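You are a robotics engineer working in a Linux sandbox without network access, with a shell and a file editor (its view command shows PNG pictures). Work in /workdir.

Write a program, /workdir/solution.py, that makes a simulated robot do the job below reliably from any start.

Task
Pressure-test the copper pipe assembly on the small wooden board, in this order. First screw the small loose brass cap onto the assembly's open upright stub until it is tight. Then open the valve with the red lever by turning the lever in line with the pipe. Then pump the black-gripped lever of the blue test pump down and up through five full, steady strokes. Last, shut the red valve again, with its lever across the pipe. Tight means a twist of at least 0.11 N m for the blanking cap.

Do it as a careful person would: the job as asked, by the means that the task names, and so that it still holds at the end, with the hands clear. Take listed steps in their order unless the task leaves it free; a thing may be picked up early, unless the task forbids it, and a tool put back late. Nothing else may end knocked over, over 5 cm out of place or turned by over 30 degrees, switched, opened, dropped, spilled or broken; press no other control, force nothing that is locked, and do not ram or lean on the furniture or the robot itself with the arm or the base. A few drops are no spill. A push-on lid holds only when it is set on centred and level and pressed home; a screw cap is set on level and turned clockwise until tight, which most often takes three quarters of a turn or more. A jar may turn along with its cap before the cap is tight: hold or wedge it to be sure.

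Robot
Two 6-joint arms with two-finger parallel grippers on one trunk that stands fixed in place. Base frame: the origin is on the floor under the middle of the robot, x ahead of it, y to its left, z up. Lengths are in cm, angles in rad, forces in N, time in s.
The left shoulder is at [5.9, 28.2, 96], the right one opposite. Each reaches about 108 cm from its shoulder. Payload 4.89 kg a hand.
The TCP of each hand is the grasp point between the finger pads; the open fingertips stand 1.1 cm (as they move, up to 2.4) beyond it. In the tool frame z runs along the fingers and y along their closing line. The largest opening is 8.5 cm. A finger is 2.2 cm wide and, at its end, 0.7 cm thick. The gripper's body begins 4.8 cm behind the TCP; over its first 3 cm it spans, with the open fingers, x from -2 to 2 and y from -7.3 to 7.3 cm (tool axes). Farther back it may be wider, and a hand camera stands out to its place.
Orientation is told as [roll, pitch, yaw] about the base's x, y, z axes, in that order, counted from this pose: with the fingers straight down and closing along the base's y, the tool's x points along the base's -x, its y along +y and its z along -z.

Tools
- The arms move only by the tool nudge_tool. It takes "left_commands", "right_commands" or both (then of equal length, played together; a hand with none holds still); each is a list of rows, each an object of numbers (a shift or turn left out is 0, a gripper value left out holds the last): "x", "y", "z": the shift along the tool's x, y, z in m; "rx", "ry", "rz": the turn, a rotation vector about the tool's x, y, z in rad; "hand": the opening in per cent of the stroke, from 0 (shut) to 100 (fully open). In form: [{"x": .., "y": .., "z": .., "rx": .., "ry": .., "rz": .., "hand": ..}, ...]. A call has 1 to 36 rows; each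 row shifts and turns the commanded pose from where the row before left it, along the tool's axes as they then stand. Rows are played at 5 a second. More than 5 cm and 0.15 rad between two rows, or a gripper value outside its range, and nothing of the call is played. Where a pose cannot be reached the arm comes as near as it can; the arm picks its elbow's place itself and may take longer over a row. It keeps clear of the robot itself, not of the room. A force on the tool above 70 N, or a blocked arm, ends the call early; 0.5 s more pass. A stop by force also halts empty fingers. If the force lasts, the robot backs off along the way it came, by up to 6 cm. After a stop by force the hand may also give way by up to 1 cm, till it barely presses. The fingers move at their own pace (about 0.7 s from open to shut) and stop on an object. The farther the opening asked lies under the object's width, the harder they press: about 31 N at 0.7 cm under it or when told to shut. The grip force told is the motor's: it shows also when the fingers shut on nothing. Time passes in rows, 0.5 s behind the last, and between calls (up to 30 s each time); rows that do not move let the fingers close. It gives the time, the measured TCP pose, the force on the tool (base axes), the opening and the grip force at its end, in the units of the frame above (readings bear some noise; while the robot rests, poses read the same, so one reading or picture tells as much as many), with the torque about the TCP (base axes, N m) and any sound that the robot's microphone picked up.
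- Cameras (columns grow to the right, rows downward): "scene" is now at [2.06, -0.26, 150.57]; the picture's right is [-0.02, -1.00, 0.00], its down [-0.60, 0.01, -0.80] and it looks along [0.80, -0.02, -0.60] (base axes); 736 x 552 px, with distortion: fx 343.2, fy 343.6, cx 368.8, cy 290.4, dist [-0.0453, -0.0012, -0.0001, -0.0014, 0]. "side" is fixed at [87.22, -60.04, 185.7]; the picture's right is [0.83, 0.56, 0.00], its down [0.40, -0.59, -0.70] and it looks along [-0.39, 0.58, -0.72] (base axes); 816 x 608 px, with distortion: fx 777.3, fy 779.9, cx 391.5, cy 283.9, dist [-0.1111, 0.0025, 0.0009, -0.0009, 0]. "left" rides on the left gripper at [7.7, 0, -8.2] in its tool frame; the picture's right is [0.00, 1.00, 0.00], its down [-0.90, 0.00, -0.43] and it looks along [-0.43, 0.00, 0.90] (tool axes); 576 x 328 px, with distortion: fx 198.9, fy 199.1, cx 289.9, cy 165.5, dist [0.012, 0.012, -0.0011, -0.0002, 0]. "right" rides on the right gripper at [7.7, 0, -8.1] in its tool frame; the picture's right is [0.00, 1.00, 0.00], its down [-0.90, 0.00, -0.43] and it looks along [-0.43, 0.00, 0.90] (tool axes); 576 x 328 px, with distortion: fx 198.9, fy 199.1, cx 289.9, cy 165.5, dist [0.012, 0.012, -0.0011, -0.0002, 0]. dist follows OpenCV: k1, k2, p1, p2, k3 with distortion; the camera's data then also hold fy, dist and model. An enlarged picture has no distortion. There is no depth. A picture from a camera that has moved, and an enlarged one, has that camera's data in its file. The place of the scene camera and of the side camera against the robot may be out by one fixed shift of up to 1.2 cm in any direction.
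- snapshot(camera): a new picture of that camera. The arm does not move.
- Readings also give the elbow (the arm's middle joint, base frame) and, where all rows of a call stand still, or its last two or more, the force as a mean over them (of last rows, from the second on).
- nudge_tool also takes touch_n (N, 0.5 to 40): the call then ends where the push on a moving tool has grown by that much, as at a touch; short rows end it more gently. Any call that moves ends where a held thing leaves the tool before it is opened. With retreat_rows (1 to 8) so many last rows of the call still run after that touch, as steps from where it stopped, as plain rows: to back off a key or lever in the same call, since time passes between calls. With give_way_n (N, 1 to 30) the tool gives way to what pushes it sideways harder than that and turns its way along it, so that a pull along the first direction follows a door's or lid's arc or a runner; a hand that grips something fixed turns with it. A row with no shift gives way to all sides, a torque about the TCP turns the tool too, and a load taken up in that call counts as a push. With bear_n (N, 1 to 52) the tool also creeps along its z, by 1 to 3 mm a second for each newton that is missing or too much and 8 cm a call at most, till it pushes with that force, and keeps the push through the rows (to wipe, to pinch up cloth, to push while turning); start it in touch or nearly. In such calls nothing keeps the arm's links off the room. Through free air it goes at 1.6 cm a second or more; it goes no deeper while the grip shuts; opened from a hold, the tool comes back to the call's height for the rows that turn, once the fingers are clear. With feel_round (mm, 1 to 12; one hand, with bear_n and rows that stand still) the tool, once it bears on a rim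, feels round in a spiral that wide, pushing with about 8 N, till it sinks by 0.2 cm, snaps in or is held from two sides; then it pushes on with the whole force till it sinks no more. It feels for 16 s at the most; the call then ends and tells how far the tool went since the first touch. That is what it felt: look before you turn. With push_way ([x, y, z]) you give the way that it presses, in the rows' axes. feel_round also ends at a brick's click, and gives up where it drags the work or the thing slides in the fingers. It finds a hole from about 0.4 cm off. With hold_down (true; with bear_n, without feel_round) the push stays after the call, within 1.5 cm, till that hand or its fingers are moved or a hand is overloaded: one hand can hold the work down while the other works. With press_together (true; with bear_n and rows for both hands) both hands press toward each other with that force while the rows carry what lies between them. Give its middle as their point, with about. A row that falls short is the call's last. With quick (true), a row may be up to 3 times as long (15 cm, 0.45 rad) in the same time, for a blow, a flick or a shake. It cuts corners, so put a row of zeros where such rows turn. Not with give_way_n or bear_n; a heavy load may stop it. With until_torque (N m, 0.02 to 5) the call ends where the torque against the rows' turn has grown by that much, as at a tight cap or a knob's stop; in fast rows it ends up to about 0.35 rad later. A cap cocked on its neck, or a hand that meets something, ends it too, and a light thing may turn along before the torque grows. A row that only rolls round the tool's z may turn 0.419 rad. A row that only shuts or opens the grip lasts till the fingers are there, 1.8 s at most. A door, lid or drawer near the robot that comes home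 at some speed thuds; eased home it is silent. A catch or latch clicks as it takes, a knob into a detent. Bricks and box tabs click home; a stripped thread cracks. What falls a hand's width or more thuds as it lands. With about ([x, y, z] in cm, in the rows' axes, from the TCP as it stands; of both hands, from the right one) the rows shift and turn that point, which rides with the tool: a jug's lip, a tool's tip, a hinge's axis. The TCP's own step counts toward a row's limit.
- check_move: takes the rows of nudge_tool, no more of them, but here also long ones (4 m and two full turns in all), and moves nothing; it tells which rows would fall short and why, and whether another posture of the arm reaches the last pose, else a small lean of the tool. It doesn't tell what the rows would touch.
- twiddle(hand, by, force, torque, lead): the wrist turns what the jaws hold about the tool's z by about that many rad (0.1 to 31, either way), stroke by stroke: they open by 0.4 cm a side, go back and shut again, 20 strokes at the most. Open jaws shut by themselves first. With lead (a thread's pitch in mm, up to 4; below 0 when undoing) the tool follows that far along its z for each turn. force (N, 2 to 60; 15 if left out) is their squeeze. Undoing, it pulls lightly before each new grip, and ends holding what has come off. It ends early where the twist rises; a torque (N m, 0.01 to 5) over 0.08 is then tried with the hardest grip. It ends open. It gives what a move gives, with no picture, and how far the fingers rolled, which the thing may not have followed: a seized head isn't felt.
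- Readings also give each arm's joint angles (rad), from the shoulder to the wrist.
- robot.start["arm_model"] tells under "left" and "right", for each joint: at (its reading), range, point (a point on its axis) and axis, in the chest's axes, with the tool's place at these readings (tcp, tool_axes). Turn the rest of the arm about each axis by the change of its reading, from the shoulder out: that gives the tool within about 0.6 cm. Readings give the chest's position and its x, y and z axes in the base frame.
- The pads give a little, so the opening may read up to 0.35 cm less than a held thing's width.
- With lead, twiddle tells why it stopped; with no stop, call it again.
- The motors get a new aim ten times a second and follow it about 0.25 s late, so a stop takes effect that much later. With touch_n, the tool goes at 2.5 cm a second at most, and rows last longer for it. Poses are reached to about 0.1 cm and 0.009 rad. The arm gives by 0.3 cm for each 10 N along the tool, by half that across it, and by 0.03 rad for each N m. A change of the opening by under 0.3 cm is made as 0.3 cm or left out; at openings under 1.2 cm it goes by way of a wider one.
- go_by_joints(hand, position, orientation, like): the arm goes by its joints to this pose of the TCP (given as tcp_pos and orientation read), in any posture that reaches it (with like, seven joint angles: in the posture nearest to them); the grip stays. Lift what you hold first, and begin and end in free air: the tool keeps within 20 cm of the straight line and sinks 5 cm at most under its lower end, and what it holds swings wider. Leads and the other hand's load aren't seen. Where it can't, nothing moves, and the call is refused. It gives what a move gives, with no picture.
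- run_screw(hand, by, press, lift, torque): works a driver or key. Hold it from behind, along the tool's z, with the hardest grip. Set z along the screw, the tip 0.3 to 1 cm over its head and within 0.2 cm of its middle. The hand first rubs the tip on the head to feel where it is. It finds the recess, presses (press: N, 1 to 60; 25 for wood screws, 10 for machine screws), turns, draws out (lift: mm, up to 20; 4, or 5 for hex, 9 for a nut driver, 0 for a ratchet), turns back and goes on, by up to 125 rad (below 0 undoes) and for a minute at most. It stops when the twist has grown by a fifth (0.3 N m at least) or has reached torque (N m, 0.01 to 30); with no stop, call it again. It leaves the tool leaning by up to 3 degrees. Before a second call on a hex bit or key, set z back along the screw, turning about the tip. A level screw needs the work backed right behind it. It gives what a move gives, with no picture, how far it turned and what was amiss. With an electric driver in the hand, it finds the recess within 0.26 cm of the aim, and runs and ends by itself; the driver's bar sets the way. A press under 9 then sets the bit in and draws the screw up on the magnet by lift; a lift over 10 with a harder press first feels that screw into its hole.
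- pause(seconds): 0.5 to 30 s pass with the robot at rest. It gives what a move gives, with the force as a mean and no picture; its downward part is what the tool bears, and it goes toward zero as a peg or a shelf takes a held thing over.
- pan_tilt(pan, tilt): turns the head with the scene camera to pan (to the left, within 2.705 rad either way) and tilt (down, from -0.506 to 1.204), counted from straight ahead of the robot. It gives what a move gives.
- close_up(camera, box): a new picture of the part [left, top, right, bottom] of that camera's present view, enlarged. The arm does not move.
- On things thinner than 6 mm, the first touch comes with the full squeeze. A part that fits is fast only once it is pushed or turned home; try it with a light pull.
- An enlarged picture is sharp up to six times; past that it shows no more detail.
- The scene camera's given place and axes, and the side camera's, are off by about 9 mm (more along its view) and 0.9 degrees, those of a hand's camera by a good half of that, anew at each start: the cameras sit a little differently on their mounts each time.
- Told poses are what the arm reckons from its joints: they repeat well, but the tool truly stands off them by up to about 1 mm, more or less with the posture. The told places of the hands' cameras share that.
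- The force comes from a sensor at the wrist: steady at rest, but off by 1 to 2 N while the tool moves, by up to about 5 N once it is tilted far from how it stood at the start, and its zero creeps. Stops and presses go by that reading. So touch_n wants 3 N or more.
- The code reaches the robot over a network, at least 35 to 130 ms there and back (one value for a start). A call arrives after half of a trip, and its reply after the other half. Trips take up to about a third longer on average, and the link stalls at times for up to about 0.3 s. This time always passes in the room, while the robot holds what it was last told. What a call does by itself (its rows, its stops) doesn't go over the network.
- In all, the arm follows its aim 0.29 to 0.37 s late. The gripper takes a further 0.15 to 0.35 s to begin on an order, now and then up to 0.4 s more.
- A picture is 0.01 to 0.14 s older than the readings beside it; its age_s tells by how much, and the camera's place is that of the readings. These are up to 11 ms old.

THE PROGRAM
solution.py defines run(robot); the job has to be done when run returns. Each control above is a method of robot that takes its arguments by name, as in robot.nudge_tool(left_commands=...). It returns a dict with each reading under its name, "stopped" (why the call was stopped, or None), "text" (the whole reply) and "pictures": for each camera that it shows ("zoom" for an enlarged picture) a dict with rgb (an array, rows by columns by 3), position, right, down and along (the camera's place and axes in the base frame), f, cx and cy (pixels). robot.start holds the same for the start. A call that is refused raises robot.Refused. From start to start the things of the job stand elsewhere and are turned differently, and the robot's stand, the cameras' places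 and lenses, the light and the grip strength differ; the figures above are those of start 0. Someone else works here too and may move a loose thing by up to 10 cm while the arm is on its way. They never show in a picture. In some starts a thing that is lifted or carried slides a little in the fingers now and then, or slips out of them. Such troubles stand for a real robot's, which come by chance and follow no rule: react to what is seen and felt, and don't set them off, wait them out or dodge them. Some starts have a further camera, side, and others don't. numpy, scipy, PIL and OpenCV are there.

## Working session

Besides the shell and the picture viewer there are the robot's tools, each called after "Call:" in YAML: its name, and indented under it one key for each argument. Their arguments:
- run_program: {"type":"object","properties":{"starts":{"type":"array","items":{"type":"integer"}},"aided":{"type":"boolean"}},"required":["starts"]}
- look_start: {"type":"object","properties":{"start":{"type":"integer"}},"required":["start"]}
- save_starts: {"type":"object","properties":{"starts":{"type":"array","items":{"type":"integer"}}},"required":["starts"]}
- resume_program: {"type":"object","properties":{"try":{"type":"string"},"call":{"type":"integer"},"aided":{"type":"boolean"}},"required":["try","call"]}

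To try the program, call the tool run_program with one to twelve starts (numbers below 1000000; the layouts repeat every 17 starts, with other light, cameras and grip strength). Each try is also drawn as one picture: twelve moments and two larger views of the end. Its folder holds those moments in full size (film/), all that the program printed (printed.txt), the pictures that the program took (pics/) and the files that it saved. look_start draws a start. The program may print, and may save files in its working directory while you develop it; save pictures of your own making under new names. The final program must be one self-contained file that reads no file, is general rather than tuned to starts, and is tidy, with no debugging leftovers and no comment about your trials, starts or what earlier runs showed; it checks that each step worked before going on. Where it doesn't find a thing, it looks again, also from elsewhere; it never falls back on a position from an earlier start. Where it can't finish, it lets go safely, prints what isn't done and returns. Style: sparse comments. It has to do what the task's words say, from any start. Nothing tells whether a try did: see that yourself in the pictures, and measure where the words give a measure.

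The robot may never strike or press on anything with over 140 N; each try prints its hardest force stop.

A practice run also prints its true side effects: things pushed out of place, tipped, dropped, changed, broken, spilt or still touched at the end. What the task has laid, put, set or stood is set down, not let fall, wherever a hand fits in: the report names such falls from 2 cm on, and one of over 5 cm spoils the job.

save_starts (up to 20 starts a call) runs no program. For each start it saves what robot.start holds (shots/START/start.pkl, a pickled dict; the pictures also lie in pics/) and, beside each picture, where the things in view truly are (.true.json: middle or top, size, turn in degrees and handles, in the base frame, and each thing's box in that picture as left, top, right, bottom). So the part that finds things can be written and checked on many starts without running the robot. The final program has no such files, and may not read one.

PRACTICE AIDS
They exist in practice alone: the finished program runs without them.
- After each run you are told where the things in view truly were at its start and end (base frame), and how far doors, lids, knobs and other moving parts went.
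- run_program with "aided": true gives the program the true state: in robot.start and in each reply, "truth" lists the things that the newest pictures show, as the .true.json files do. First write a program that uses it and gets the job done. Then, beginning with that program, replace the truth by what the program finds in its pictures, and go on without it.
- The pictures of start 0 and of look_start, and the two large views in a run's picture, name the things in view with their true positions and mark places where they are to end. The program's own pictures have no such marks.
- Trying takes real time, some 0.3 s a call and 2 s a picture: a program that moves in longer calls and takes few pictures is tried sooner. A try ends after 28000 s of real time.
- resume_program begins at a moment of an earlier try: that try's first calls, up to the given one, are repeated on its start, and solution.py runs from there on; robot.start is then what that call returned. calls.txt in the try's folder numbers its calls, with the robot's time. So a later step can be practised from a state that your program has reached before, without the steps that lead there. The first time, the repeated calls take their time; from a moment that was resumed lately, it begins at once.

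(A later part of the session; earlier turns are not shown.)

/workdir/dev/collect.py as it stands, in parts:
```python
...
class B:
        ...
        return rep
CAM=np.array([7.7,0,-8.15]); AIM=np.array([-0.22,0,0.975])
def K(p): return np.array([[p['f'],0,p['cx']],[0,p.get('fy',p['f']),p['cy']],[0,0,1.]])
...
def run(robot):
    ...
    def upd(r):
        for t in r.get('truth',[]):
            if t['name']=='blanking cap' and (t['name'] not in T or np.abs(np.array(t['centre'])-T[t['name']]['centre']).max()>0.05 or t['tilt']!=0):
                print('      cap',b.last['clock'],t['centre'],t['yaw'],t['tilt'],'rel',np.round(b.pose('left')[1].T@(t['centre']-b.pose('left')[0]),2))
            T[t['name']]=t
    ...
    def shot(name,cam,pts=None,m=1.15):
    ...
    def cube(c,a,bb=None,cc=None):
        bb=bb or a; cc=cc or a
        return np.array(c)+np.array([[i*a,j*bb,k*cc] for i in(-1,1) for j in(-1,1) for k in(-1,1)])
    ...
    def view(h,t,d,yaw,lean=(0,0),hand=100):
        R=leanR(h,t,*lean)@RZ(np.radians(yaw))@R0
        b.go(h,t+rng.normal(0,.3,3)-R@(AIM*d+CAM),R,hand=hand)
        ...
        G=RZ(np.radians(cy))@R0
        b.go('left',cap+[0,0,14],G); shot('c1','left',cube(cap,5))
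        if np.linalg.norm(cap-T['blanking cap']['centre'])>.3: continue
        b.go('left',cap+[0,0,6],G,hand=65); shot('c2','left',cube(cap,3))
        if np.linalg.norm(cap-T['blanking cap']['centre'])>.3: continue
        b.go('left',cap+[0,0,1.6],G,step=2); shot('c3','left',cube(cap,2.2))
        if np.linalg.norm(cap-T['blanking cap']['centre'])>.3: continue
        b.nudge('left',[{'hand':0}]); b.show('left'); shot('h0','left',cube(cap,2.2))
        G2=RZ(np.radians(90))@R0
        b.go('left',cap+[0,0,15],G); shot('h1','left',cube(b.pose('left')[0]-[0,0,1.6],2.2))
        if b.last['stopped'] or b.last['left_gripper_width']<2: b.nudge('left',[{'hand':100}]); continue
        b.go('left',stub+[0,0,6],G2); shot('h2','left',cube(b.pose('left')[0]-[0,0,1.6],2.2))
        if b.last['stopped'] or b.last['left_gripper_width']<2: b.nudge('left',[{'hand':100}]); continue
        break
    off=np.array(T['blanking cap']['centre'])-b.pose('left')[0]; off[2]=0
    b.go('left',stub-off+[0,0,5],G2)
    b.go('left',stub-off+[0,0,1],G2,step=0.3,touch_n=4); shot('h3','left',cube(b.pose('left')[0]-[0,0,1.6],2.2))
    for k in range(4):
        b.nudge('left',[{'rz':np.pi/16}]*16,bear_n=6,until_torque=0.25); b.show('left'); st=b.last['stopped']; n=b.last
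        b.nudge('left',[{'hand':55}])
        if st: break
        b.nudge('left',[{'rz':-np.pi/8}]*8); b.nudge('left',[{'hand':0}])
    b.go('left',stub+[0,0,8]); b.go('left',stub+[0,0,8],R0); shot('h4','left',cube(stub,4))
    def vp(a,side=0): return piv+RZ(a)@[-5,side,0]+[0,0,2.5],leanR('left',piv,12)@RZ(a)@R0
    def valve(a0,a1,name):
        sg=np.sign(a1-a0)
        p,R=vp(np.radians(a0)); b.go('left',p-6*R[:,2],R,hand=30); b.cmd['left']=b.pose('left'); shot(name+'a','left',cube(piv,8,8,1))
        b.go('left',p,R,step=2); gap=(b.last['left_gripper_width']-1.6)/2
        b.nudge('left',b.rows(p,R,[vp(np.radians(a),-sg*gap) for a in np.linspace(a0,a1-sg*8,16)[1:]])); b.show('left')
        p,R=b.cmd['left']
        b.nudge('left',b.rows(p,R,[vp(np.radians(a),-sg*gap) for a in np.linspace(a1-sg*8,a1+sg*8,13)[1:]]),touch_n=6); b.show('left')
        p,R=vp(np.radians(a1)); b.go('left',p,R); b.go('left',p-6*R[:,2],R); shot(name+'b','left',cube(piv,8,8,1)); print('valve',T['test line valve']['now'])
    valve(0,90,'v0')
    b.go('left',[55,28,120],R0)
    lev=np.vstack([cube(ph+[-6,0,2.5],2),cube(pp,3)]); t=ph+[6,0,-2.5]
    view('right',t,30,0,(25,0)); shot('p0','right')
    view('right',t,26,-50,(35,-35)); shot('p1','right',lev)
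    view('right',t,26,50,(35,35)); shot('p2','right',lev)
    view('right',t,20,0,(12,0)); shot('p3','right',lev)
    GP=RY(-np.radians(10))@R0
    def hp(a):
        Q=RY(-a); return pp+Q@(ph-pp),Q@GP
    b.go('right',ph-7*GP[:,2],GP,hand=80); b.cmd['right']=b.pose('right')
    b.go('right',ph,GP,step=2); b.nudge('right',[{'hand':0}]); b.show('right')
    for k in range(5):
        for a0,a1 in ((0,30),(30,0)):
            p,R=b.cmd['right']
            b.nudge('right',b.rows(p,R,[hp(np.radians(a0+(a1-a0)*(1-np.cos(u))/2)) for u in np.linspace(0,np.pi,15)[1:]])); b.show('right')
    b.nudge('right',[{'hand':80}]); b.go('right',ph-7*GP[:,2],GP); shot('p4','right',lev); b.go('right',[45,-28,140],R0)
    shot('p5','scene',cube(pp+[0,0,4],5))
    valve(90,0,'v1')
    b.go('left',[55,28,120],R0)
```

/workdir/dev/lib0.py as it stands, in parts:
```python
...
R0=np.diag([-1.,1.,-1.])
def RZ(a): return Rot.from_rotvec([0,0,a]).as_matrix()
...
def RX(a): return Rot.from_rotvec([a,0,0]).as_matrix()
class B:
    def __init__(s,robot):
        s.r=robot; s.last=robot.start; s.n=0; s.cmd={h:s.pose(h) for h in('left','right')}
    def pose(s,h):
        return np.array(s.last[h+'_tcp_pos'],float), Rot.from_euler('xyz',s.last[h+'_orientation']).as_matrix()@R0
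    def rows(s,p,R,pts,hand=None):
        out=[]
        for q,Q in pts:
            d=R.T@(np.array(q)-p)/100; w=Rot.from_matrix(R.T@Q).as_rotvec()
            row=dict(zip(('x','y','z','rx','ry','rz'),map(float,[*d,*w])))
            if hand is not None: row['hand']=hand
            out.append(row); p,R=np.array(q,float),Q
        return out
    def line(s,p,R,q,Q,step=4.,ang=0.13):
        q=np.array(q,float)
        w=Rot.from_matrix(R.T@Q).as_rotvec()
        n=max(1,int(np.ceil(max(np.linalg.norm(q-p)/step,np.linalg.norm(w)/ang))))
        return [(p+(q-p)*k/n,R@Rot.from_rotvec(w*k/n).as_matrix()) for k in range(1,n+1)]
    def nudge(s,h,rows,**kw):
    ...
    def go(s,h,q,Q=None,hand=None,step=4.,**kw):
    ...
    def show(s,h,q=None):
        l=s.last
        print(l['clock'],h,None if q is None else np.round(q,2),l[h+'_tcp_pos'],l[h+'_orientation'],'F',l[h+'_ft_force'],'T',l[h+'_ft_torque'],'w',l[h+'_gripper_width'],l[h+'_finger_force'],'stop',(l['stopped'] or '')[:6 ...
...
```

View /workdir/pics/a.png

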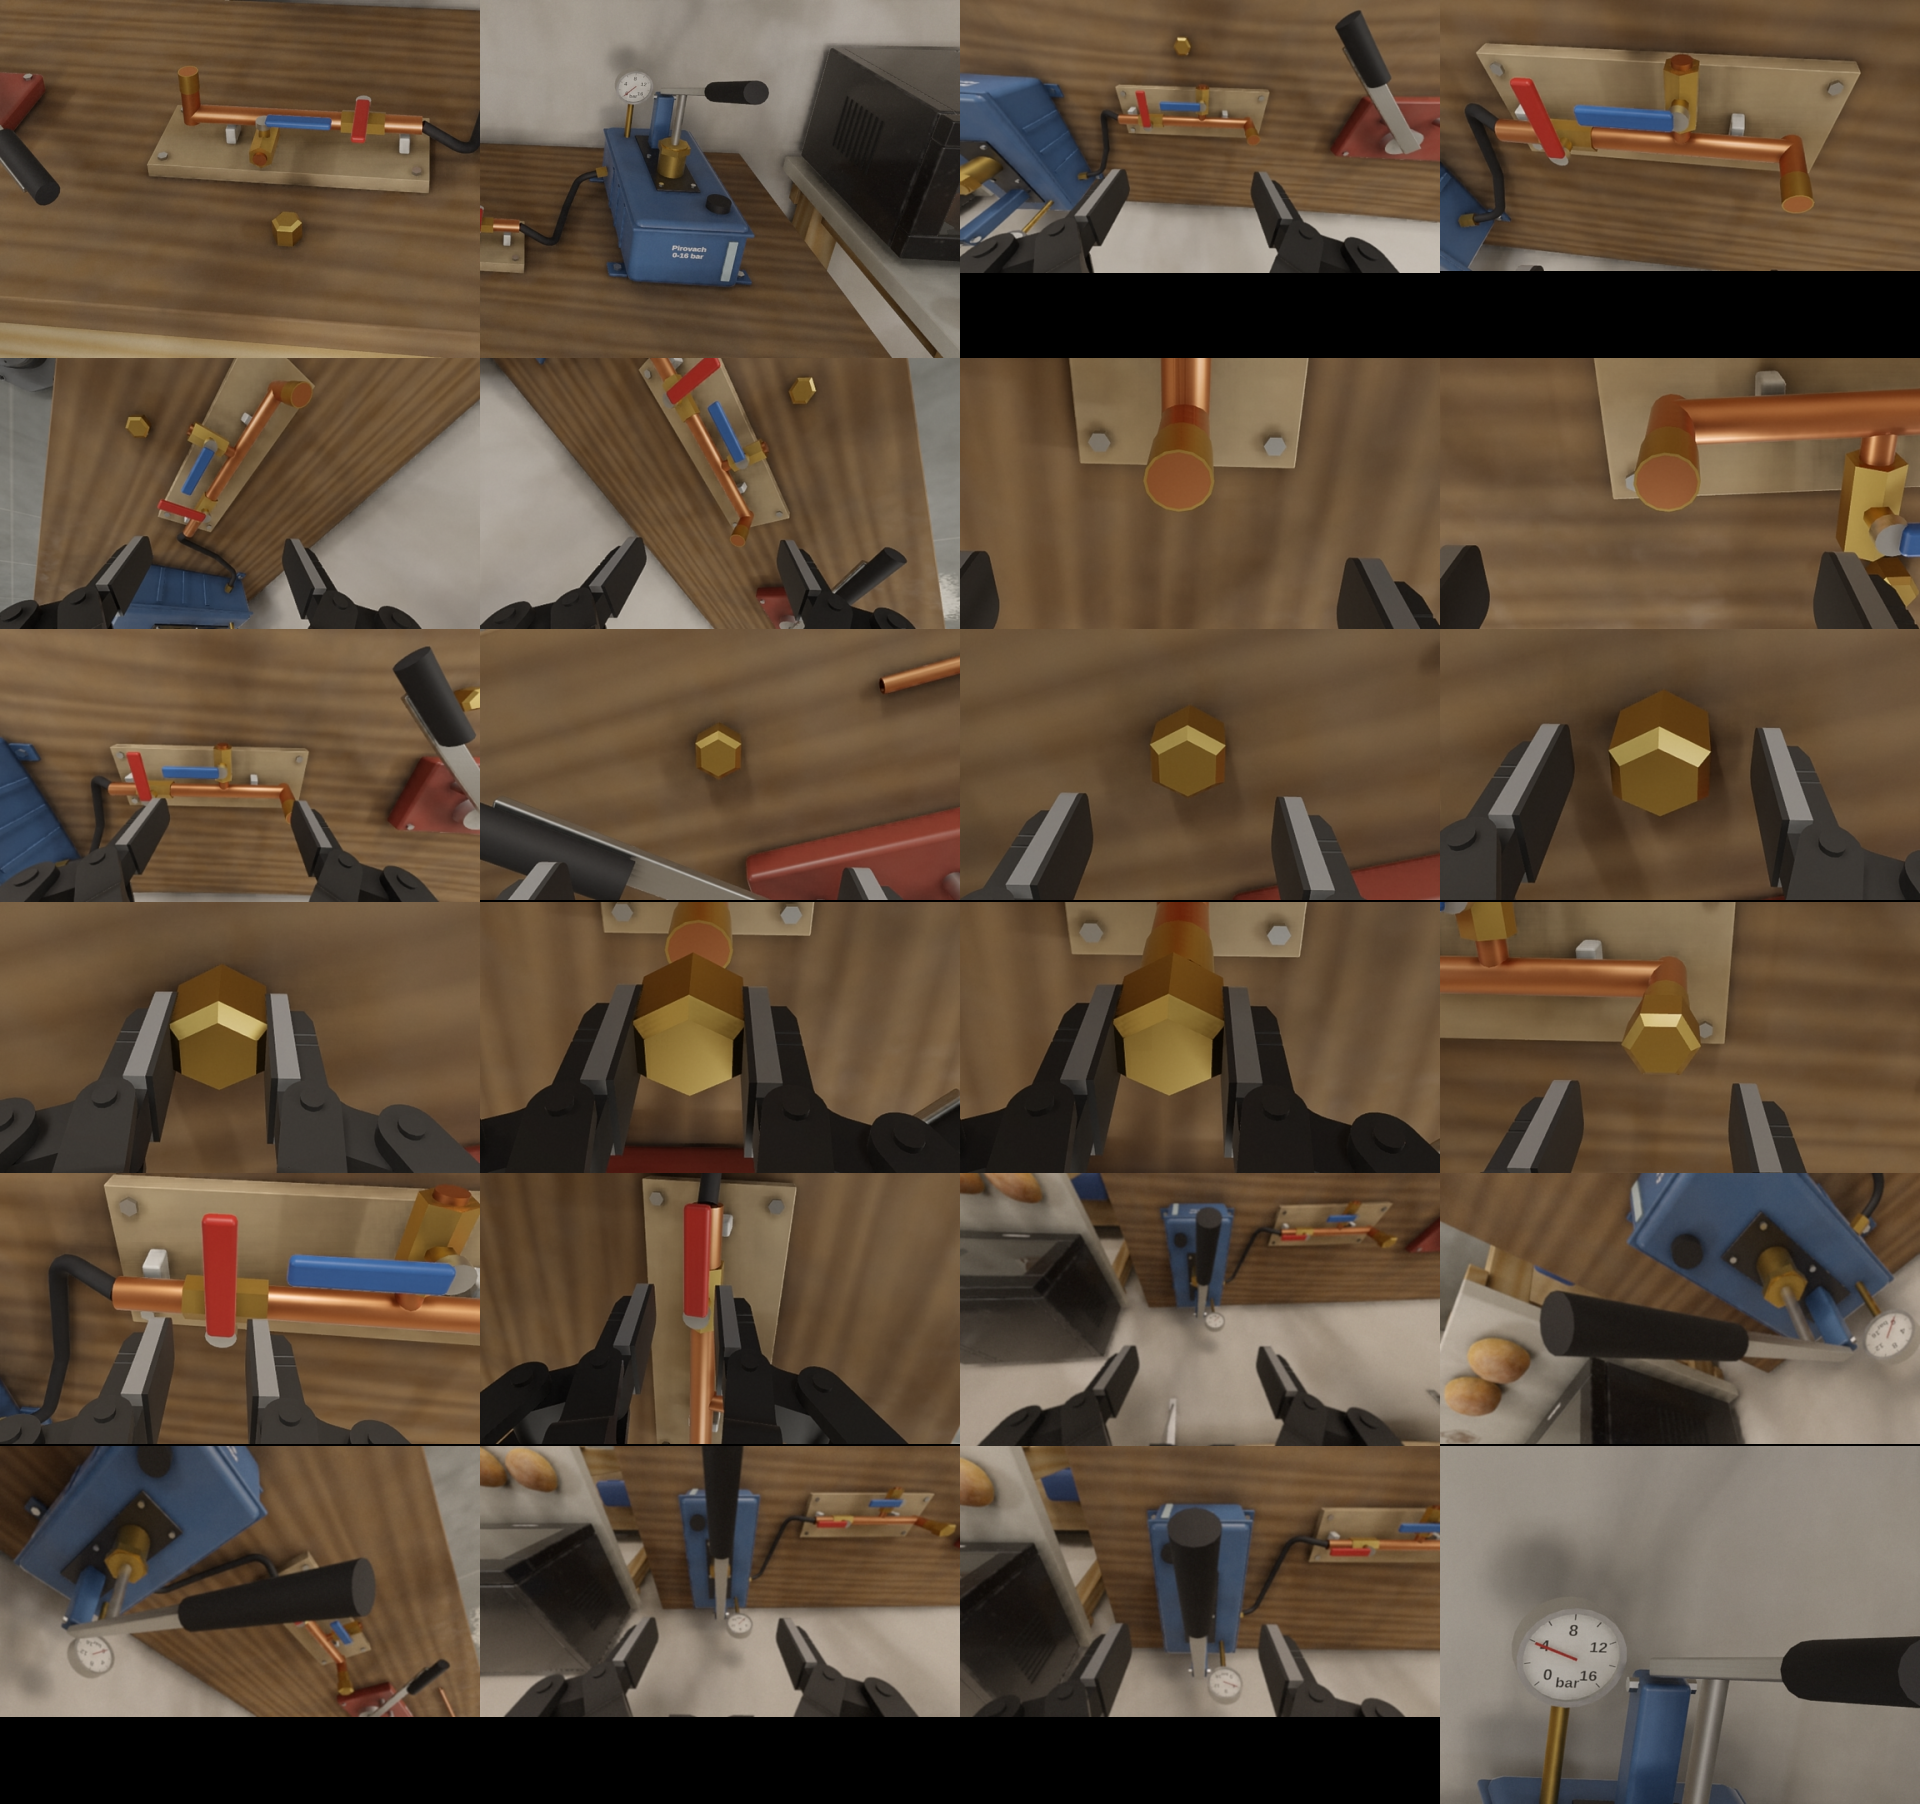

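```bash
cd /workdir; python3 - <<'E'
s=open('dev/lib0.py').read()
s=s.replace("class B:","""import builtins
def print(*a):
    with open('log.txt','a') as f: builtins.print(*a,file=f)
def split(R):
    z=R[:,2]; ax=np.cross([0,0,-1],z); n=np.linalg.norm(ax)
    w=ax/n*np.arctan2(n,-z[2]) if n>1e-9 else np.zeros(3)
    Y=Rot.from_rotvec(-w).as_matrix()@R@R0
    return np.array([w[0],w[1],np.arctan2(Y[1,0],Y[0,0])])
def join(a): return Rot.from_rotvec([a[0],a[1],0]).as_matrix()@RZ(a[2])@R0
class B:""")
s=s.replace("""        w=Rot.from_matrix(R.T@Q).as_rotvec()
        n=max""","""        a=split(R); w=split(Q)-a
        n=max""").replace("R@Rot.from_rotvec(w*k/n).as_matrix())","join(a+w*k/n))")
open('dev/lib0.py','w').write(s)
c=open('dev/collect.py').read(); c=s+c[c.index('CAM=np.array'):]
a=c.index("        G2=RZ(np.radians(90))@R0"); e=c.index("    b.go('left',stub+[0,0,8]); b.go")
c=c[:a]+"""        G2=RZ(np.radians(120))@R0; lost=False
        for j,(q,Q) in enumerate(((cap+[0,0,3.6],G),(np.array([cap[0],stub[1],cap[2]+3.6]),G),(np.array([cap[0],stub[1],stub[2]+5]),G),(stub+[0,0,5],G),(stub+[0,0,5],G2))):
            b.go('left',q,Q,step=2); upd(b.last)
            if b.last['stopped'] or b.last['left_gripper_width']<2: lost=True; break
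            if j in(2,4): shot('h%d'%(j//2),'left',cube(b.pose('left')[0]-[0,0,1.6],2.2))
        if lost:
            b.nudge('left',[{'hand':100}]); b.go('left',[*b.pose('left')[0][:2],110]); shot('lost%d'%k,'scene'); shot('lostz%d'%k,'scene',cube(T['blanking cap']['centre'],6))
            if T['blanking cap']['tilt']>10: return
            continue
        break
    off=np.array(T['blanking cap']['centre'])-b.pose('left')[0]; off[2]=0
    b.go('left',stub-off+[0,0,5],G2)
    b.go('left',stub-off+[0,0,1],G2,step=0.3,touch_n=4); upd(b.last)
    for k in range(4):
        b.nudge('left',[{'rz':np.pi/15}]*20,bear_n=6,until_torque=0.25); b.show('left'); st=b.last['stopped']; upd(b.last)
        b.nudge('left',[{'hand':55,'z':-0.002}])
        if st: break
        b.nudge('left',[{'rz':-np.pi/9}]*12); b.nudge('left',[{'hand':0}])
    b.cmd['left']=b.pose('left')
"""+c[e:]
c=c.replace("; view('right',t,20,0,(12,0)); shot('p3','right',lev)","").replace("    view('right',t,20,0,(12,0)); shot('p3','right',lev)\n","")
c=c.replace("shot('p0','right')","shot('p0','right'); shot('p3','right',lev)")
a=c.index("    for k in range(5):\n        for a0,a1 in ((0,30)"); e=c.index("    b.nudge('right',[{'hand':80}])")
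c=c[:a]+"""    for k in range(5):
        for a0,a1 in ((0,30.5),(30.5,0)):
            p,R=b.cmd['right']
            u=np.linspace(0,1,(13,17,21,26,31)[k])[1:]; u=u**3*(10-15*u+6*u*u)
            b.nudge('right',b.rows(p,R,[hp(np.radians(a0+(a1-a0)*x)) for x in u])); b.show('right')
"""+c[e:]
open('dev/collect.py','w').write(c)
E
cp dev/collect.py solution.py
```

```text
(no output)
```

Call:
run_program:
  starts: [2,3,4,5,6,7,8,9,10,11]
  aided: true

```text
start 2: the program ran to its end; ended at 165 s after 86 calls; force stops 0; side effects: none; picture: runs/010_start2/film.png
truly, at the start (base frame, cm): test manifold middle [74.0, 6.5, 95.5], turned -90.0 degrees; test line valve middle [71.7, -2.0, 98.1], turned to 0.0 degrees (shut 0.0, open 90.0); test pump lever middle [71.3, -35.0, 121.9], turned to -0.0 degrees (shut 0.0, open 30.0)
truly, at the end (base frame, cm): test manifold middle [74.0, 6.5, 95.5], turned -90.0 degrees; test line valve middle [71.7, -2.0, 98.1], turned to -0.0 degrees (shut 0.0, open 90.0); test pump lever middle [71.3, -35.0, 121.9], turned to -0.0 degrees (shut 0.0, open 30.0); pipe bender lever middle [65.6, 38.1, 96.7], turned to 0.0 degrees (shut 0.0, open 130.0); blanking cap middle [75.0, 19.0, 102.2], turned -90.0 degrees; release valve middle [70.0, 5.6, 98.1], turned to 0.0 degrees (shut 0.0, open 90.0); last length of the copper pipe middle [60.0, 61.2, 90.5], turned to -0.0 degrees (shut 0.0, open 45.0)
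truly, parts that move: test line valve turns from 0 (shut) to 90 (open) degrees: 0 at the start, 0 to 90 on the way, -0 at the end; test pump lever turns from 0 (shut) to 30 (open) degrees: -0 at the start, -0 to 30 on the way, -0 at the end; release valve turns from 0 (shut) to 90 (open) degrees: 0 at the start, 0 to 0 on the way, 0 at the end; pipe bender lever turns from 0 (shut) to 130 (open) degrees: 0 at the start, 0 to 0 on the way, 0 at the end; spanners drawer slides from 0 (shut) to 360 (open) mm: 0 at the start, 0 to 0 on the way, 0 at the end; last length of the copper pipe turns from 0 (shut) to 45 (open) degrees: -0 at the start, -0 to -0 on the way, -0 at the end

start 3: the program ran to its end; ended at 158 s after 86 calls; force stops 0; side effects: none; picture: runs/010_start3/film.png
truly, at the start (base frame, cm): test manifold middle [79.0, 6.5, 95.5], turned -90.0 degrees; test line valve middle [76.7, -2.0, 98.1], turned to 0.0 degrees (shut 0.0, open 90.0); test pump lever middle [76.3, -35.0, 121.9], turned to -0.0 degrees (shut 0.0, open 30.0); pipe bender lever middle [70.6, 38.1, 96.7], turned to 0.0 degrees (shut 0.0, open 130.0); release valve middle [75.0, 5.6, 98.1], turned to 0.0 degrees (shut 0.0, open 90.0); blanking cap middle [66.0, 5.0, 91.2], turned 180.0 degrees
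truly, at the end (base frame, cm): test manifold middle [79.0, 6.5, 95.5], turned -90.0 degrees; test line valve middle [76.7, -2.0, 98.1], turned to -0.0 degrees (shut 0.0, open 90.0); test pump lever middle [76.3, -35.0, 121.9], turned to -0.0 degrees (shut 0.0, open 30.0); pipe bender lever middle [70.6, 38.1, 96.7], turned to 0.0 degrees (shut 0.0, open 130.0); blanking cap middle [80.0, 19.0, 102.2], turned -90.0 degrees; release valve middle [75.0, 5.6, 98.1], turned to 0.0 degrees (shut 0.0, open 90.0)
truly, parts that move: test line valve turns from 0 (shut) to 90 (open) degrees: 0 at the start, 0 to 90 on the way, -0 at the end; test pump lever turns from 0 (shut) to 30 (open) degrees: -0 at the start, -0 to 30 on the way, -0 at the end; pipe bender lever turns from 0 (shut) to 130 (open) degrees: 0 at the start, 0 to 0 on the way, 0 at the end; release valve turns from 0 (shut) to 90 (open) degrees: 0 at the start, 0 to 0 on the way, 0 at the end; spanners drawer slides from 0 (shut) to 360 (open) mm: 0 at the start, 0 to 0 on the way, 0 at the end; last length of the copper pipe turns from 0 (shut) to 45 (open) degrees: -0 at the start, -0 to -0 on the way, -0 at the end

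start 4: the program ran to its end; ended at 161 s after 86 calls; force stops 0; side effects: none; picture: runs/010_start4/film.png
truly, at the start (base frame, cm): test manifold middle [79.0, 16.5, 95.5], turned -90.0 degrees; test line valve middle [76.7, 8.0, 98.1], turned to 0.0 degrees (shut 0.0, open 90.0); test pump lever middle [76.3, -25.0, 121.9], turned to -0.0 degrees (shut 0.0, open 30.0)
truly, at the end (base frame, cm): test manifold middle [79.0, 16.5, 95.5], turned -90.0 degrees; test line valve middle [76.7, 8.0, 98.1], turned to -0.0 degrees (shut 0.0, open 90.0); test pump lever middle [76.3, -25.0, 121.9], turned to -0.0 degrees (shut 0.0, open 30.0); blanking cap middle [80.0, 29.0, 102.2], turned -90.0 degrees; release valve middle [75.0, 15.6, 98.1], turned to 0.0 degrees (shut 0.0, open 90.0); pipe bender lever middle [70.6, 48.1, 96.7], turned to 0.0 degrees (shut 0.0, open 130.0)
truly, parts that move: test line valve turns from 0 (shut) to 90 (open) degrees: 0 at the start, 0 to 90 on the way, -0 at the end; test pump lever turns from 0 (shut) to 30 (open) degrees: -0 at the start, -0 to 30 on the way, -0 at the end; release valve turns from 0 (shut) to 90 (open) degrees: 0 at the start, 0 to 0 on the way, 0 at the end; pipe bender lever turns from 0 (shut) to 130 (open) degrees: 0 at the start, 0 to 0 on the way, 0 at the end; spanners drawer slides from 0 (shut) to 360 (open) mm: 0 at the start, 0 to 0 on the way, 0 at the end; last length of the copper pipe turns from 0 (shut) to 45 (open) degrees: -0 at the start, -0 to -0 on the way, -0 at the end

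start 5: the program ran to its end; ended at 159 s after 86 calls; force stops 0; side effects: none; picture: runs/010_start5/film.png
truly, at the start (base frame, cm): test manifold middle [74.0, 11.5, 95.5], turned -90.0 degrees; test line valve middle [71.7, 3.0, 98.1], turned to 0.0 degrees (shut 0.0, open 90.0); test pump lever middle [71.3, -30.0, 121.9], turned to -0.0 degrees (shut 0.0, open 30.0)
truly, at the end (base frame, cm): test manifold middle [74.0, 11.5, 95.5], turned -90.0 degrees; test line valve middle [71.7, 3.0, 98.1], turned to -0.0 degrees (shut 0.0, open 90.0); test pump lever middle [71.3, -30.0, 121.9], turned to -0.0 degrees (shut 0.0, open 30.0); blanking cap middle [75.0, 24.0, 102.2], turned -90.0 degrees; pipe bender lever middle [65.6, 43.1, 96.7], turned to 0.0 degrees (shut 0.0, open 130.0); release valve middle [70.0, 10.6, 98.1], turned to 0.0 degrees (shut 0.0, open 90.0)
truly, parts that move: test line valve turns from 0 (shut) to 90 (open) degrees: 0 at the start, 0 to 90 on the way, -0 at the end; test pump lever turns from 0 (shut) to 30 (open) degrees: -0 at the start, -0 to 30 on the way, -0 at the end; release valve turns from 0 (shut) to 90 (open) degrees: 0 at the start, 0 to 0 on the way, 0 at the end; pipe bender lever turns from 0 (shut) to 130 (open) degrees: 0 at the start, 0 to 0 on the way, 0 at the end; spanners drawer slides from 0 (shut) to 360 (open) mm: 0 at the start, 0 to 0 on the way, 0 at the end; last length of the copper pipe turns from 0 (shut) to 45 (open) degrees: -0 at the start, -0 to -0 on the way, -0 at the end

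start 6: the program ran to its end; ended at 154 s after 86 calls; force stops 0; side effects: none; picture: runs/010_start6/film.png
truly, at the start (base frame, cm): test manifold middle [74.0, 11.5, 95.5], turned -90.0 degrees; test line valve middle [71.7, 3.0, 98.1], turned to 0.0 degrees (shut 0.0, open 90.0); test pump lever middle [71.3, -30.0, 121.9], turned to -0.0 degrees (shut 0.0, open 30.0)
truly, at the end (base frame, cm): test manifold middle [74.0, 11.5, 95.5], turned -90.0 degrees; test line valve middle [71.7, 3.0, 98.1], turned to -0.0 degrees (shut 0.0, open 90.0); test pump lever middle [71.3, -30.0, 121.9], turned to -0.0 degrees (shut 0.0, open 30.0); blanking cap middle [75.0, 24.0, 102.2], turned -90.0 degrees; pipe bender lever middle [65.6, 43.1, 96.7], turned to 0.0 degrees (shut 0.0, open 130.0); release valve middle [70.0, 10.6, 98.1], turned to 0.0 degrees (shut 0.0, open 90.0)
truly, parts that move: test line valve turns from 0 (shut) to 90 (open) degrees: 0 at the start, 0 to 90 on the way, -0 at the end; test pump lever turns from 0 (shut) to 30 (open) degrees: -0 at the start, -0 to 30 on the way, -0 at the end; release valve turns from 0 (shut) to 90 (open) degrees: 0 at the start, 0 to 0 on the way, 0 at the end; pipe bender lever turns from 0 (shut) to 130 (open) degrees: 0 at the start, 0 to 0 on the way, 0 at the end; spanners drawer slides from 0 (shut) to 360 (open) mm: 0 at the start, 0 to 0 on the way, 0 at the end; last length of the copper pipe turns from 0 (shut) to 45 (open) degrees: -0 at the start, -0 to -0 on the way, -0 at the end

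start 7: the program ran to its end; ended at 159 s after 86 calls; force stops 0; side effects: none; picture: runs/010_start7/film.png
truly, at the start (base frame, cm): test manifold middle [74.0, 11.5, 95.5], turned -90.0 degrees; test line valve middle [71.7, 3.0, 98.1], turned to 0.0 degrees (shut 0.0, open 90.0); test pump lever middle [71.3, -30.0, 121.9], turned to -0.0 degrees (shut 0.0, open 30.0)
truly, at the end (base frame, cm): test manifold middle [74.0, 11.5, 95.5], turned -90.0 degrees; test line valve middle [71.7, 3.0, 98.1], turned to -0.0 degrees (shut 0.0, open 90.0); test pump lever middle [71.3, -30.0, 121.9], turned to -0.0 degrees (shut 0.0, open 30.0); blanking cap middle [75.0, 24.0, 102.2], turned -90.0 degrees; pipe bender lever middle [65.6, 43.1, 96.7], turned to 0.0 degrees (shut 0.0, open 130.0); release valve middle [70.0, 10.7, 98.1], turned to 0.0 degrees (shut 0.0, open 90.0); last length of the copper pipe middle [60.0, 42.4, 90.5], turned to -0.0 degrees (shut 0.0, open 45.0); third length of the copper pipe middle [60.0, 49.2, 90.5], turned to -0.0 degrees (shut 0.0, open 45.0); second length of the copper pipe middle [60.0, 51.1, 90.5], turned to -0.0 degrees (shut 0.0, open 45.0); first length of the copper pipe middle [60.0, 52.8, 90.5], turned to 0.0 degrees (shut 0.0, open 45.0)
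truly, parts that move: test line valve turns from 0 (shut) to 90 (open) degrees: 0 at the start, 0 to 90 on the way, -0 at the end; test pump lever turns from 0 (shut) to 30 (open) degrees: -0 at the start, -0 to 30 on the way, -0 at the end; release valve turns from 0 (shut) to 90 (open) degrees: 0 at the start, 0 to 0 on the way, 0 at the end; pipe bender lever turns from 0 (shut) to 130 (open) degrees: 0 at the start, 0 to 0 on the way, 0 at the end; last length of the copper pipe turns from 0 (shut) to 45 (open) degrees: -0 at the start, -0 to -0 on the way, -0 at the end; third length of the copper pipe turns from 0 (shut) to 45 (open) degrees: -0 at the start, -0 to -0 on the way, -0 at the end; second length of the copper pipe turns from 0 (shut) to 45 (open) degrees: -0 at the start, -0 to -0 on the way, -0 at the end; first length of the copper pipe turns from 0 (shut) to 45 (open) degrees: 0 at the start, 0 to 0 on the way, 0 at the end

start 8: the program ran to its end; ended at 199 s after 122 calls; force stops 0; side effects: none; picture: runs/010_start8/film.png
truly, at the start (base frame, cm): test manifold middle [79.0, 6.5, 95.5], turned -90.0 degrees; test line valve middle [76.7, -2.0, 98.1], turned to 0.0 degrees (shut 0.0, open 90.0); test pump lever middle [76.3, -35.0, 121.9], turned to -0.0 degrees (shut 0.0, open 30.0); pipe bender lever middle [70.6, 38.1, 96.7], turned to 0.0 degrees (shut 0.0, open 130.0); release valve middle [75.0, 5.7, 98.1], turned to 0.0 degrees (shut 0.0, open 90.0); last length of the copper pipe middle [65.0, 50.0, 90.5], turned to -0.0 degrees (shut 0.0, open 45.0); blanking cap middle [66.0, 5.0, 91.2], turned -180.0 degrees
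truly, at the end (base frame, cm): test manifold middle [79.0, 6.5, 95.5], turned -90.0 degrees; test line valve middle [76.7, -2.0, 98.1], turned to -0.0 degrees (shut 0.0, open 90.0); test pump lever middle [76.3, -35.0, 121.9], turned to -0.0 degrees (shut 0.0, open 30.0); pipe bender lever middle [70.6, 38.1, 96.7], turned to 0.0 degrees (shut 0.0, open 130.0); blanking cap middle [80.0, 19.0, 102.2], turned -90.0 degrees; release valve middle [75.0, 5.7, 98.1], turned to 0.0 degrees (shut 0.0, open 90.0); last length of the copper pipe middle [65.0, 50.0, 90.5], turned to -0.0 degrees (shut 0.0, open 45.0); third length of the copper pipe middle [65.0, 56.8, 90.5], turned to -0.0 degrees (shut 0.0, open 45.0); second length of the copper pipe middle [65.0, 58.7, 90.5], turned to -0.0 degrees (shut 0.0, open 45.0); first length of the copper pipe middle [65.0, 60.4, 90.5], turned to 0.0 degrees (shut 0.0, open 45.0)
truly, parts that move: test line valve turns from 0 (shut) to 90 (open) degrees: 0 at the start, 0 to 90 on the way, -0 at the end; test pump lever turns from 0 (shut) to 30 (open) degrees: -0 at the start, -0 to 30 on the way, -0 at the end; pipe bender lever turns from 0 (shut) to 130 (open) degrees: 0 at the start, 0 to 0 on the way, 0 at the end; release valve turns from 0 (shut) to 90 (open) degrees: 0 at the start, 0 to 0 on the way, 0 at the end; last length of the copper pipe turns from 0 (shut) to 45 (open) degrees: -0 at the start, -0 to -0 on the way, -0 at the end; spanners drawer slides from 0 (shut) to 360 (open) mm: 0 at the start, 0 to 0 on the way, 0 at the end; third length of the copper pipe turns from 0 (shut) to 45 (open) degrees: -0 at the start, -0 to -0 on the way, -0 at the end; second length of the copper pipe turns from 0 (shut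) to 45 (open) degrees: -0 at the start, -0 to -0 on the way, -0 at the end

start 9: the program ran to its end; ended at 162 s after 86 calls; force stops 0; side effects: none; picture: runs/010_start9/film.png
truly, at the start (base frame, cm): test manifold middle [74.0, 11.5, 95.5], turned -90.0 degrees; test line valve middle [71.7, 3.0, 98.1], turned to 0.0 degrees (shut 0.0, open 90.0); test pump lever middle [71.3, -30.0, 121.9], turned to -0.0 degrees (shut 0.0, open 30.0)
truly, at the end (base frame, cm): test manifold middle [74.0, 11.5, 95.5], turned -90.0 degrees; test line valve middle [71.7, 3.0, 98.1], turned to -0.0 degrees (shut 0.0, open 90.0); test pump lever middle [71.3, -30.0, 121.9], turned to -0.0 degrees (shut 0.0, open 30.0); blanking cap middle [75.0, 24.0, 102.2], turned -90.0 degrees; pipe bender lever middle [65.6, 43.1, 96.7], turned to 0.0 degrees (shut 0.0, open 130.0); release valve middle [70.0, 10.6, 98.1], turned to 0.0 degrees (shut 0.0, open 90.0); last length of the copper pipe middle [60.0, 50.0, 90.5], turned to -0.0 degrees (shut 0.0, open 45.0); third length of the copper pipe middle [60.0, 56.7, 90.5], turned to 0.0 degrees (shut 0.0, open 45.0); second length of the copper pipe middle [60.0, 58.6, 90.5], turned to -0.0 degrees (shut 0.0, open 45.0); first length of the copper pipe middle [60.0, 60.4, 90.5], turned to 0.0 degrees (shut 0.0, open 45.0)
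truly, parts that move: test line valve turns from 0 (shut) to 90 (open) degrees: 0 at the start, 0 to 90 on the way, -0 at the end; test pump lever turns from 0 (shut) to 30 (open) degrees: -0 at the start, -0 to 30 on the way, -0 at the end; release valve turns from 0 (shut) to 90 (open) degrees: 0 at the start, 0 to 0 on the way, 0 at the end; pipe bender lever turns from 0 (shut) to 130 (open) degrees: 0 at the start, 0 to 0 on the way, 0 at the end; last length of the copper pipe turns from 0 (shut) to 45 (open) degrees: -0 at the start, -0 to -0 on the way, -0 at the end; spanners drawer slides from 0 (shut) to 360 (open) mm: 0 at the start, 0 to 0 on the way, 0 at the end; third length of the copper pipe turns from 0 (shut) to 45 (open) degrees: 0 at the start, 0 to 0 on the way, 0 at the end; second length of the copper pipe turns from 0 (shut) to 45 (open) degrees: -0 at the start, -0 to -0 on the way, -0 at the end

start 10: the program ran to its end; ended at 162 s after 86 calls; force stops 0; side effects: none; picture: runs/010_start10/film.png
truly, at the start (base frame, cm): test manifold middle [74.0, 11.5, 95.5], turned -90.0 degrees; test line valve middle [71.7, 3.0, 98.1], turned to 0.0 degrees (shut 0.0, open 90.0); test pump lever middle [71.3, -30.0, 121.9], turned to -0.0 degrees (shut 0.0, open 30.0)
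truly, at the end (base frame, cm): test manifold middle [74.0, 11.5, 95.5], turned -90.0 degrees; test line valve middle [71.7, 3.0, 98.1], turned to -0.0 degrees (shut 0.0, open 90.0); test pump lever middle [71.3, -30.0, 121.9], turned to -0.0 degrees (shut 0.0, open 30.0); blanking cap middle [75.0, 24.0, 102.2], turned -90.0 degrees; pipe bender lever middle [65.6, 43.1, 96.7], turned to 0.0 degrees (shut 0.0, open 130.0); release valve middle [70.0, 10.6, 98.1], turned to 0.0 degrees (shut 0.0, open 90.0); last length of the copper pipe middle [60.0, 38.9, 90.5], turned to -0.0 degrees (shut 0.0, open 45.0); third length of the copper pipe middle [60.0, 45.6, 90.5], turned to -0.0 degrees (shut 0.0, open 45.0); second length of the copper pipe middle [60.0, 47.5, 90.5], turned to -0.0 degrees (shut 0.0, open 45.0); first length of the copper pipe middle [60.0, 49.3, 90.5], turned to 0.0 degrees (shut 0.0, open 45.0); soft copper pipe middle [60.0, 59.6, 90.5], turned -90.0 degrees
truly, parts that move: test line valve turns from 0 (shut) to 90 (open) degrees: 0 at the start, 0 to 90 on the way, -0 at the end; test pump lever turns from 0 (shut) to 30 (open) degrees: -0 at the start, -0 to 30 on the way, -0 at the end; release valve turns from 0 (shut) to 90 (open) degrees: 0 at the start, 0 to 0 on the way, 0 at the end; pipe bender lever turns from 0 (shut) to 130 (open) degrees: 0 at the start, 0 to 0 on the way, 0 at the end; last length of the copper pipe turns from 0 (shut) to 45 (open) degrees: -0 at the start, -0 to -0 on the way, -0 at the end; third length of the copper pipe turns from 0 (shut) to 45 (open) degrees: -0 at the start, -0 to -0 on the way, -0 at the end; second length of the copper pipe turns from 0 (shut) to 45 (open) degrees: -0 at the start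, -0 to -0 on the way, -0 at the end; first length of the copper pipe turns from 0 (shut) to 45 (open) degrees: 0 at the start, 0 to 0 on the way, 0 at the end

start 11: the program ran to its end; ended at 177 s after 103 calls; force stops 0; side effects: none; picture: runs/010_start11/film.png
truly, at the start (base frame, cm): test manifold middle [79.0, 11.5, 95.5], turned -90.0 degrees; test line valve middle [76.7, 3.0, 98.1], turned to 0.0 degrees (shut 0.0, open 90.0); test pump lever middle [76.3, -30.0, 121.9], turned to -0.0 degrees (shut 0.0, open 30.0)
truly, at the end (base frame, cm): test manifold middle [79.0, 11.5, 95.5], turned -90.0 degrees; test line valve middle [76.7, 3.0, 98.1], turned to -0.0 degrees (shut 0.0, open 90.0); test pump lever middle [76.3, -30.0, 121.9], turned to -0.0 degrees (shut 0.0, open 30.0); blanking cap middle [80.0, 24.0, 102.2], turned -90.0 degrees; pipe bender lever middle [70.6, 43.1, 96.7], turned to 0.0 degrees (shut 0.0, open 130.0); release valve middle [75.0, 10.6, 98.1], turned to 0.0 degrees (shut 0.0, open 90.0)
truly, parts that move: test line valve turns from 0 (shut) to 90 (open) degrees: 0 at the start, 0 to 90 on the way, -0 at the end; test pump lever turns from 0 (shut) to 30 (open) degrees: -0 at the start, -0 to 30 on the way, -0 at the end; release valve turns from 0 (shut) to 90 (open) degrees: 0 at the start, 0 to 0 on the way, 0 at the end; pipe bender lever turns from 0 (shut) to 130 (open) degrees: 0 at the start, 0 to 0 on the way, 0 at the end; spanners drawer slides from 0 (shut) to 360 (open) mm: 0 at the start, 0 to 0 on the way, 0 at the end; last length of the copper pipe turns from 0 (shut) to 45 (open) degrees: -0 at the start, -0 to -0 on the way, -0 at the end; third length of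 the copper pipe turns from 0 (shut) to 45 (open) degrees: -0 at the start, -0 to -0 on the way, -0 at the end
```

```bash
cd /workdir; ls runs; for s in 2 3 4 5 6 7 8 9 10 11; do echo "== $s"; grep -E "^ +cap|held|REACH" runs/010_start$s/log.txt | cut -c1-150 | awk '{print}' | tail -n +2 | head -22 | sed 's/^ *//' | cut -c1-90 | grep -v "rel \[ *-\?0\.[0-9]* *-\?0\.[0-9]* *1\.[5-7]" ; done; grep -E "right None" runs/010_start2/log.txt | cut -c1-150
```

```text
002_start0
003_start0
004_start0
005_start0
006_start0
007_start1
007_start2
007_start4
008_start1
009_start1
009_start4
010_start10
010_start11
010_start2
010_start3
010_start4
010_start5
010_start6
010_start7
010_start8
010_start9
== 2
cap 36.0 [60.9, 18.9, 104.5] -180.0 1 rel [ 0.08 -0.03  1.48]
cap 36.0 [60.9, 18.9, 104.5] -180.0 1 rel [ 0.08 -0.03  1.48]
cap 38.3 [75.0, 19.0, 104.5] -180.0 1 rel [-0.02 -0.    1.46]
cap 41.7 [75.0, 19.0, 104.5] -90.0 1 rel [ 0.01 -0.01  1.43]
== 3
cap 33.1 [66.0, 19.0, 104.2] 180.0 0 rel [ 0.03 -0.02  1.8 ]
cap 38.6 [80.1, 19.0, 104.1] -90.0 0 rel [-0.   -0.06  1.85]
cap 41.8 [80.0, 19.0, 102.6] -90.0 0 rel [-0.01 -0.01  1.89]
cap 46.5 [80.0, 19.0, 102.4] 30.0 0 rel [ 0.05 -0.02  1.83]
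== 4
== 5
== 6
cap 57.3 [75.0, 24.0, 102.2] -90.0 0 rel [0.03 0.02 6.83]
== 7
== 8
34.2 left [ 66.  19. 106.] [66.04, 18.97, 103.33] [0.004, 0.0, 0.524] F [-0.7, 0.6, -0.1] 
cap 34.2 [65.5, 19.2, 91.2] -180.0 0 rel [ 0.35  0.42 12.13]
53.2 left [ 80.  19. 106.] [77.81, 18.99, 105.94] [0.0, 0.005, 0.52] F [-0.7, 0.3, 0.0] T 
cap 53.2 [65.5, 19.0, 91.2] -180.0 0 rel [10.6   6.13 14.79]
cap 66.0 [65.6, 19.1, 91.8] -179.0 2 rel [-0.15 -0.    2.95]
cap 67.0 [65.6, 19.1, 91.8] -179.0 2 rel [-0.14  0.    2.94]
cap 69.0 [65.5, 19.1, 103.1] -179.0 2 rel [-0.06  0.03  2.92]
cap 69.0 [65.5, 19.1, 103.1] -179.0 2 rel [-0.06  0.03  2.92]
cap 71.5 [80.1, 19.0, 103.0] -179.0 2 rel [-0.12 -0.02  2.96]
cap 74.9 [79.9, 19.1, 103.0] -90.0 2 rel [-0.14  0.04  2.98]
cap 74.9 [79.9, 19.1, 103.0] -90.0 2 rel [-0.14  0.04  2.98]
cap 77.3 [80.0, 19.0, 102.6] -90.0 0 rel [-0.1  -0.01  3.01]
cap 82.3 [80.0, 19.0, 102.4] 30.0 0 rel [-0.11 -0.01  2.96]
cap 92.0 [80.0, 19.0, 102.2] -90.0 0 rel [-0.03  0.02  2.94]
== 9
== 10
== 11
34.0 left [ 66.  24. 106.] [65.9, 23.88, 105.92] [0.0, -0.002, 0.524] F [-0.3, 0.8, -0.4] 
cap 34.0 [65.9, 23.9, 91.2] 180.0 0 rel [ 0.02  0.02 14.72]
cap 73.0 [80.0, 24.0, 102.2] -90.0 0 rel [0.06 0.02 1.48]
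94.5 right None [63.5, -35.02, 125.5] [0.0, -0.173, -0.002] F [0.5, -2.7, 0.1] T [0.24, -0.02, 0.02] w 2.69 31.8 stop  
97.7 right None [61.46, -35.04, 109.12] [0.0, -0.715, 0.0] F [-3.8, -1.9, 3.6] T [-0.17, -0.25, 0.07] w 2.69 31.9 stop  thud
100.9 right None [63.49, -35.03, 125.5] [0.0, -0.175, 0.0] F [-5.4, -2.8, 1.2] T [-0.09, 0.03, 0.0] w 2.69 31.6 stop  
104.8 right None [61.44, -35.03, 109.13] [0.0, -0.714, 0.0] F [-8.0, -2.0, 4.5] T [0.04, -0.23, -0.08] w 2.69 31.9 stop  thud
108.8 right None [63.5, -35.03, 125.51] [0.0, -0.175, 0.0] F [-6.6, -2.6, 1.5] T [0.18, 0.01, 0.03] w 2.69 31.6 stop  
113.6 right None [61.41, -35.01, 109.1] [-0.002, -0.717, 0.0] F [-9.3, -1.3, 4.3] T [0.03, -0.22, 0.16] w 2.69 32.4 stop  thud
118.3 right None [63.47, -35.02, 125.49] [0.0, -0.176, 0.0] F [-6.6, -1.7, 1.7] T [0.03, -0.03, 0.05] w 2.69 32.4 stop  
124.1 right None [61.36, -35.02, 109.11] [-0.002, -0.714, 0.0] F [-7.0, -1.9, 5.0] T [-0.04, -0.19, 0.11] w 2.69 32.6 stop  thud
129.8 right None [63.44, -35.03, 125.53] [0.002, -0.176, 0.0] F [-5.6, -2.5, 0.8] T [0.12, -0.06, 0.11] w 2.69 32.2 stop  
136.6 right None [61.35, -35.01, 109.11] [-0.002, -0.714, 0.0] F [-10.5, -1.3, 5.5] T [-0.17, -0.13, -0.12] w 2.69 31.7 stop  thud
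143.4 right None [63.45, -35.02, 125.49] [-0.002, -0.178, 0.0] F [-7.3, -2.8, 1.2] T [0.12, -0.17, 0.09] w 2.69 32.2 stop  
```

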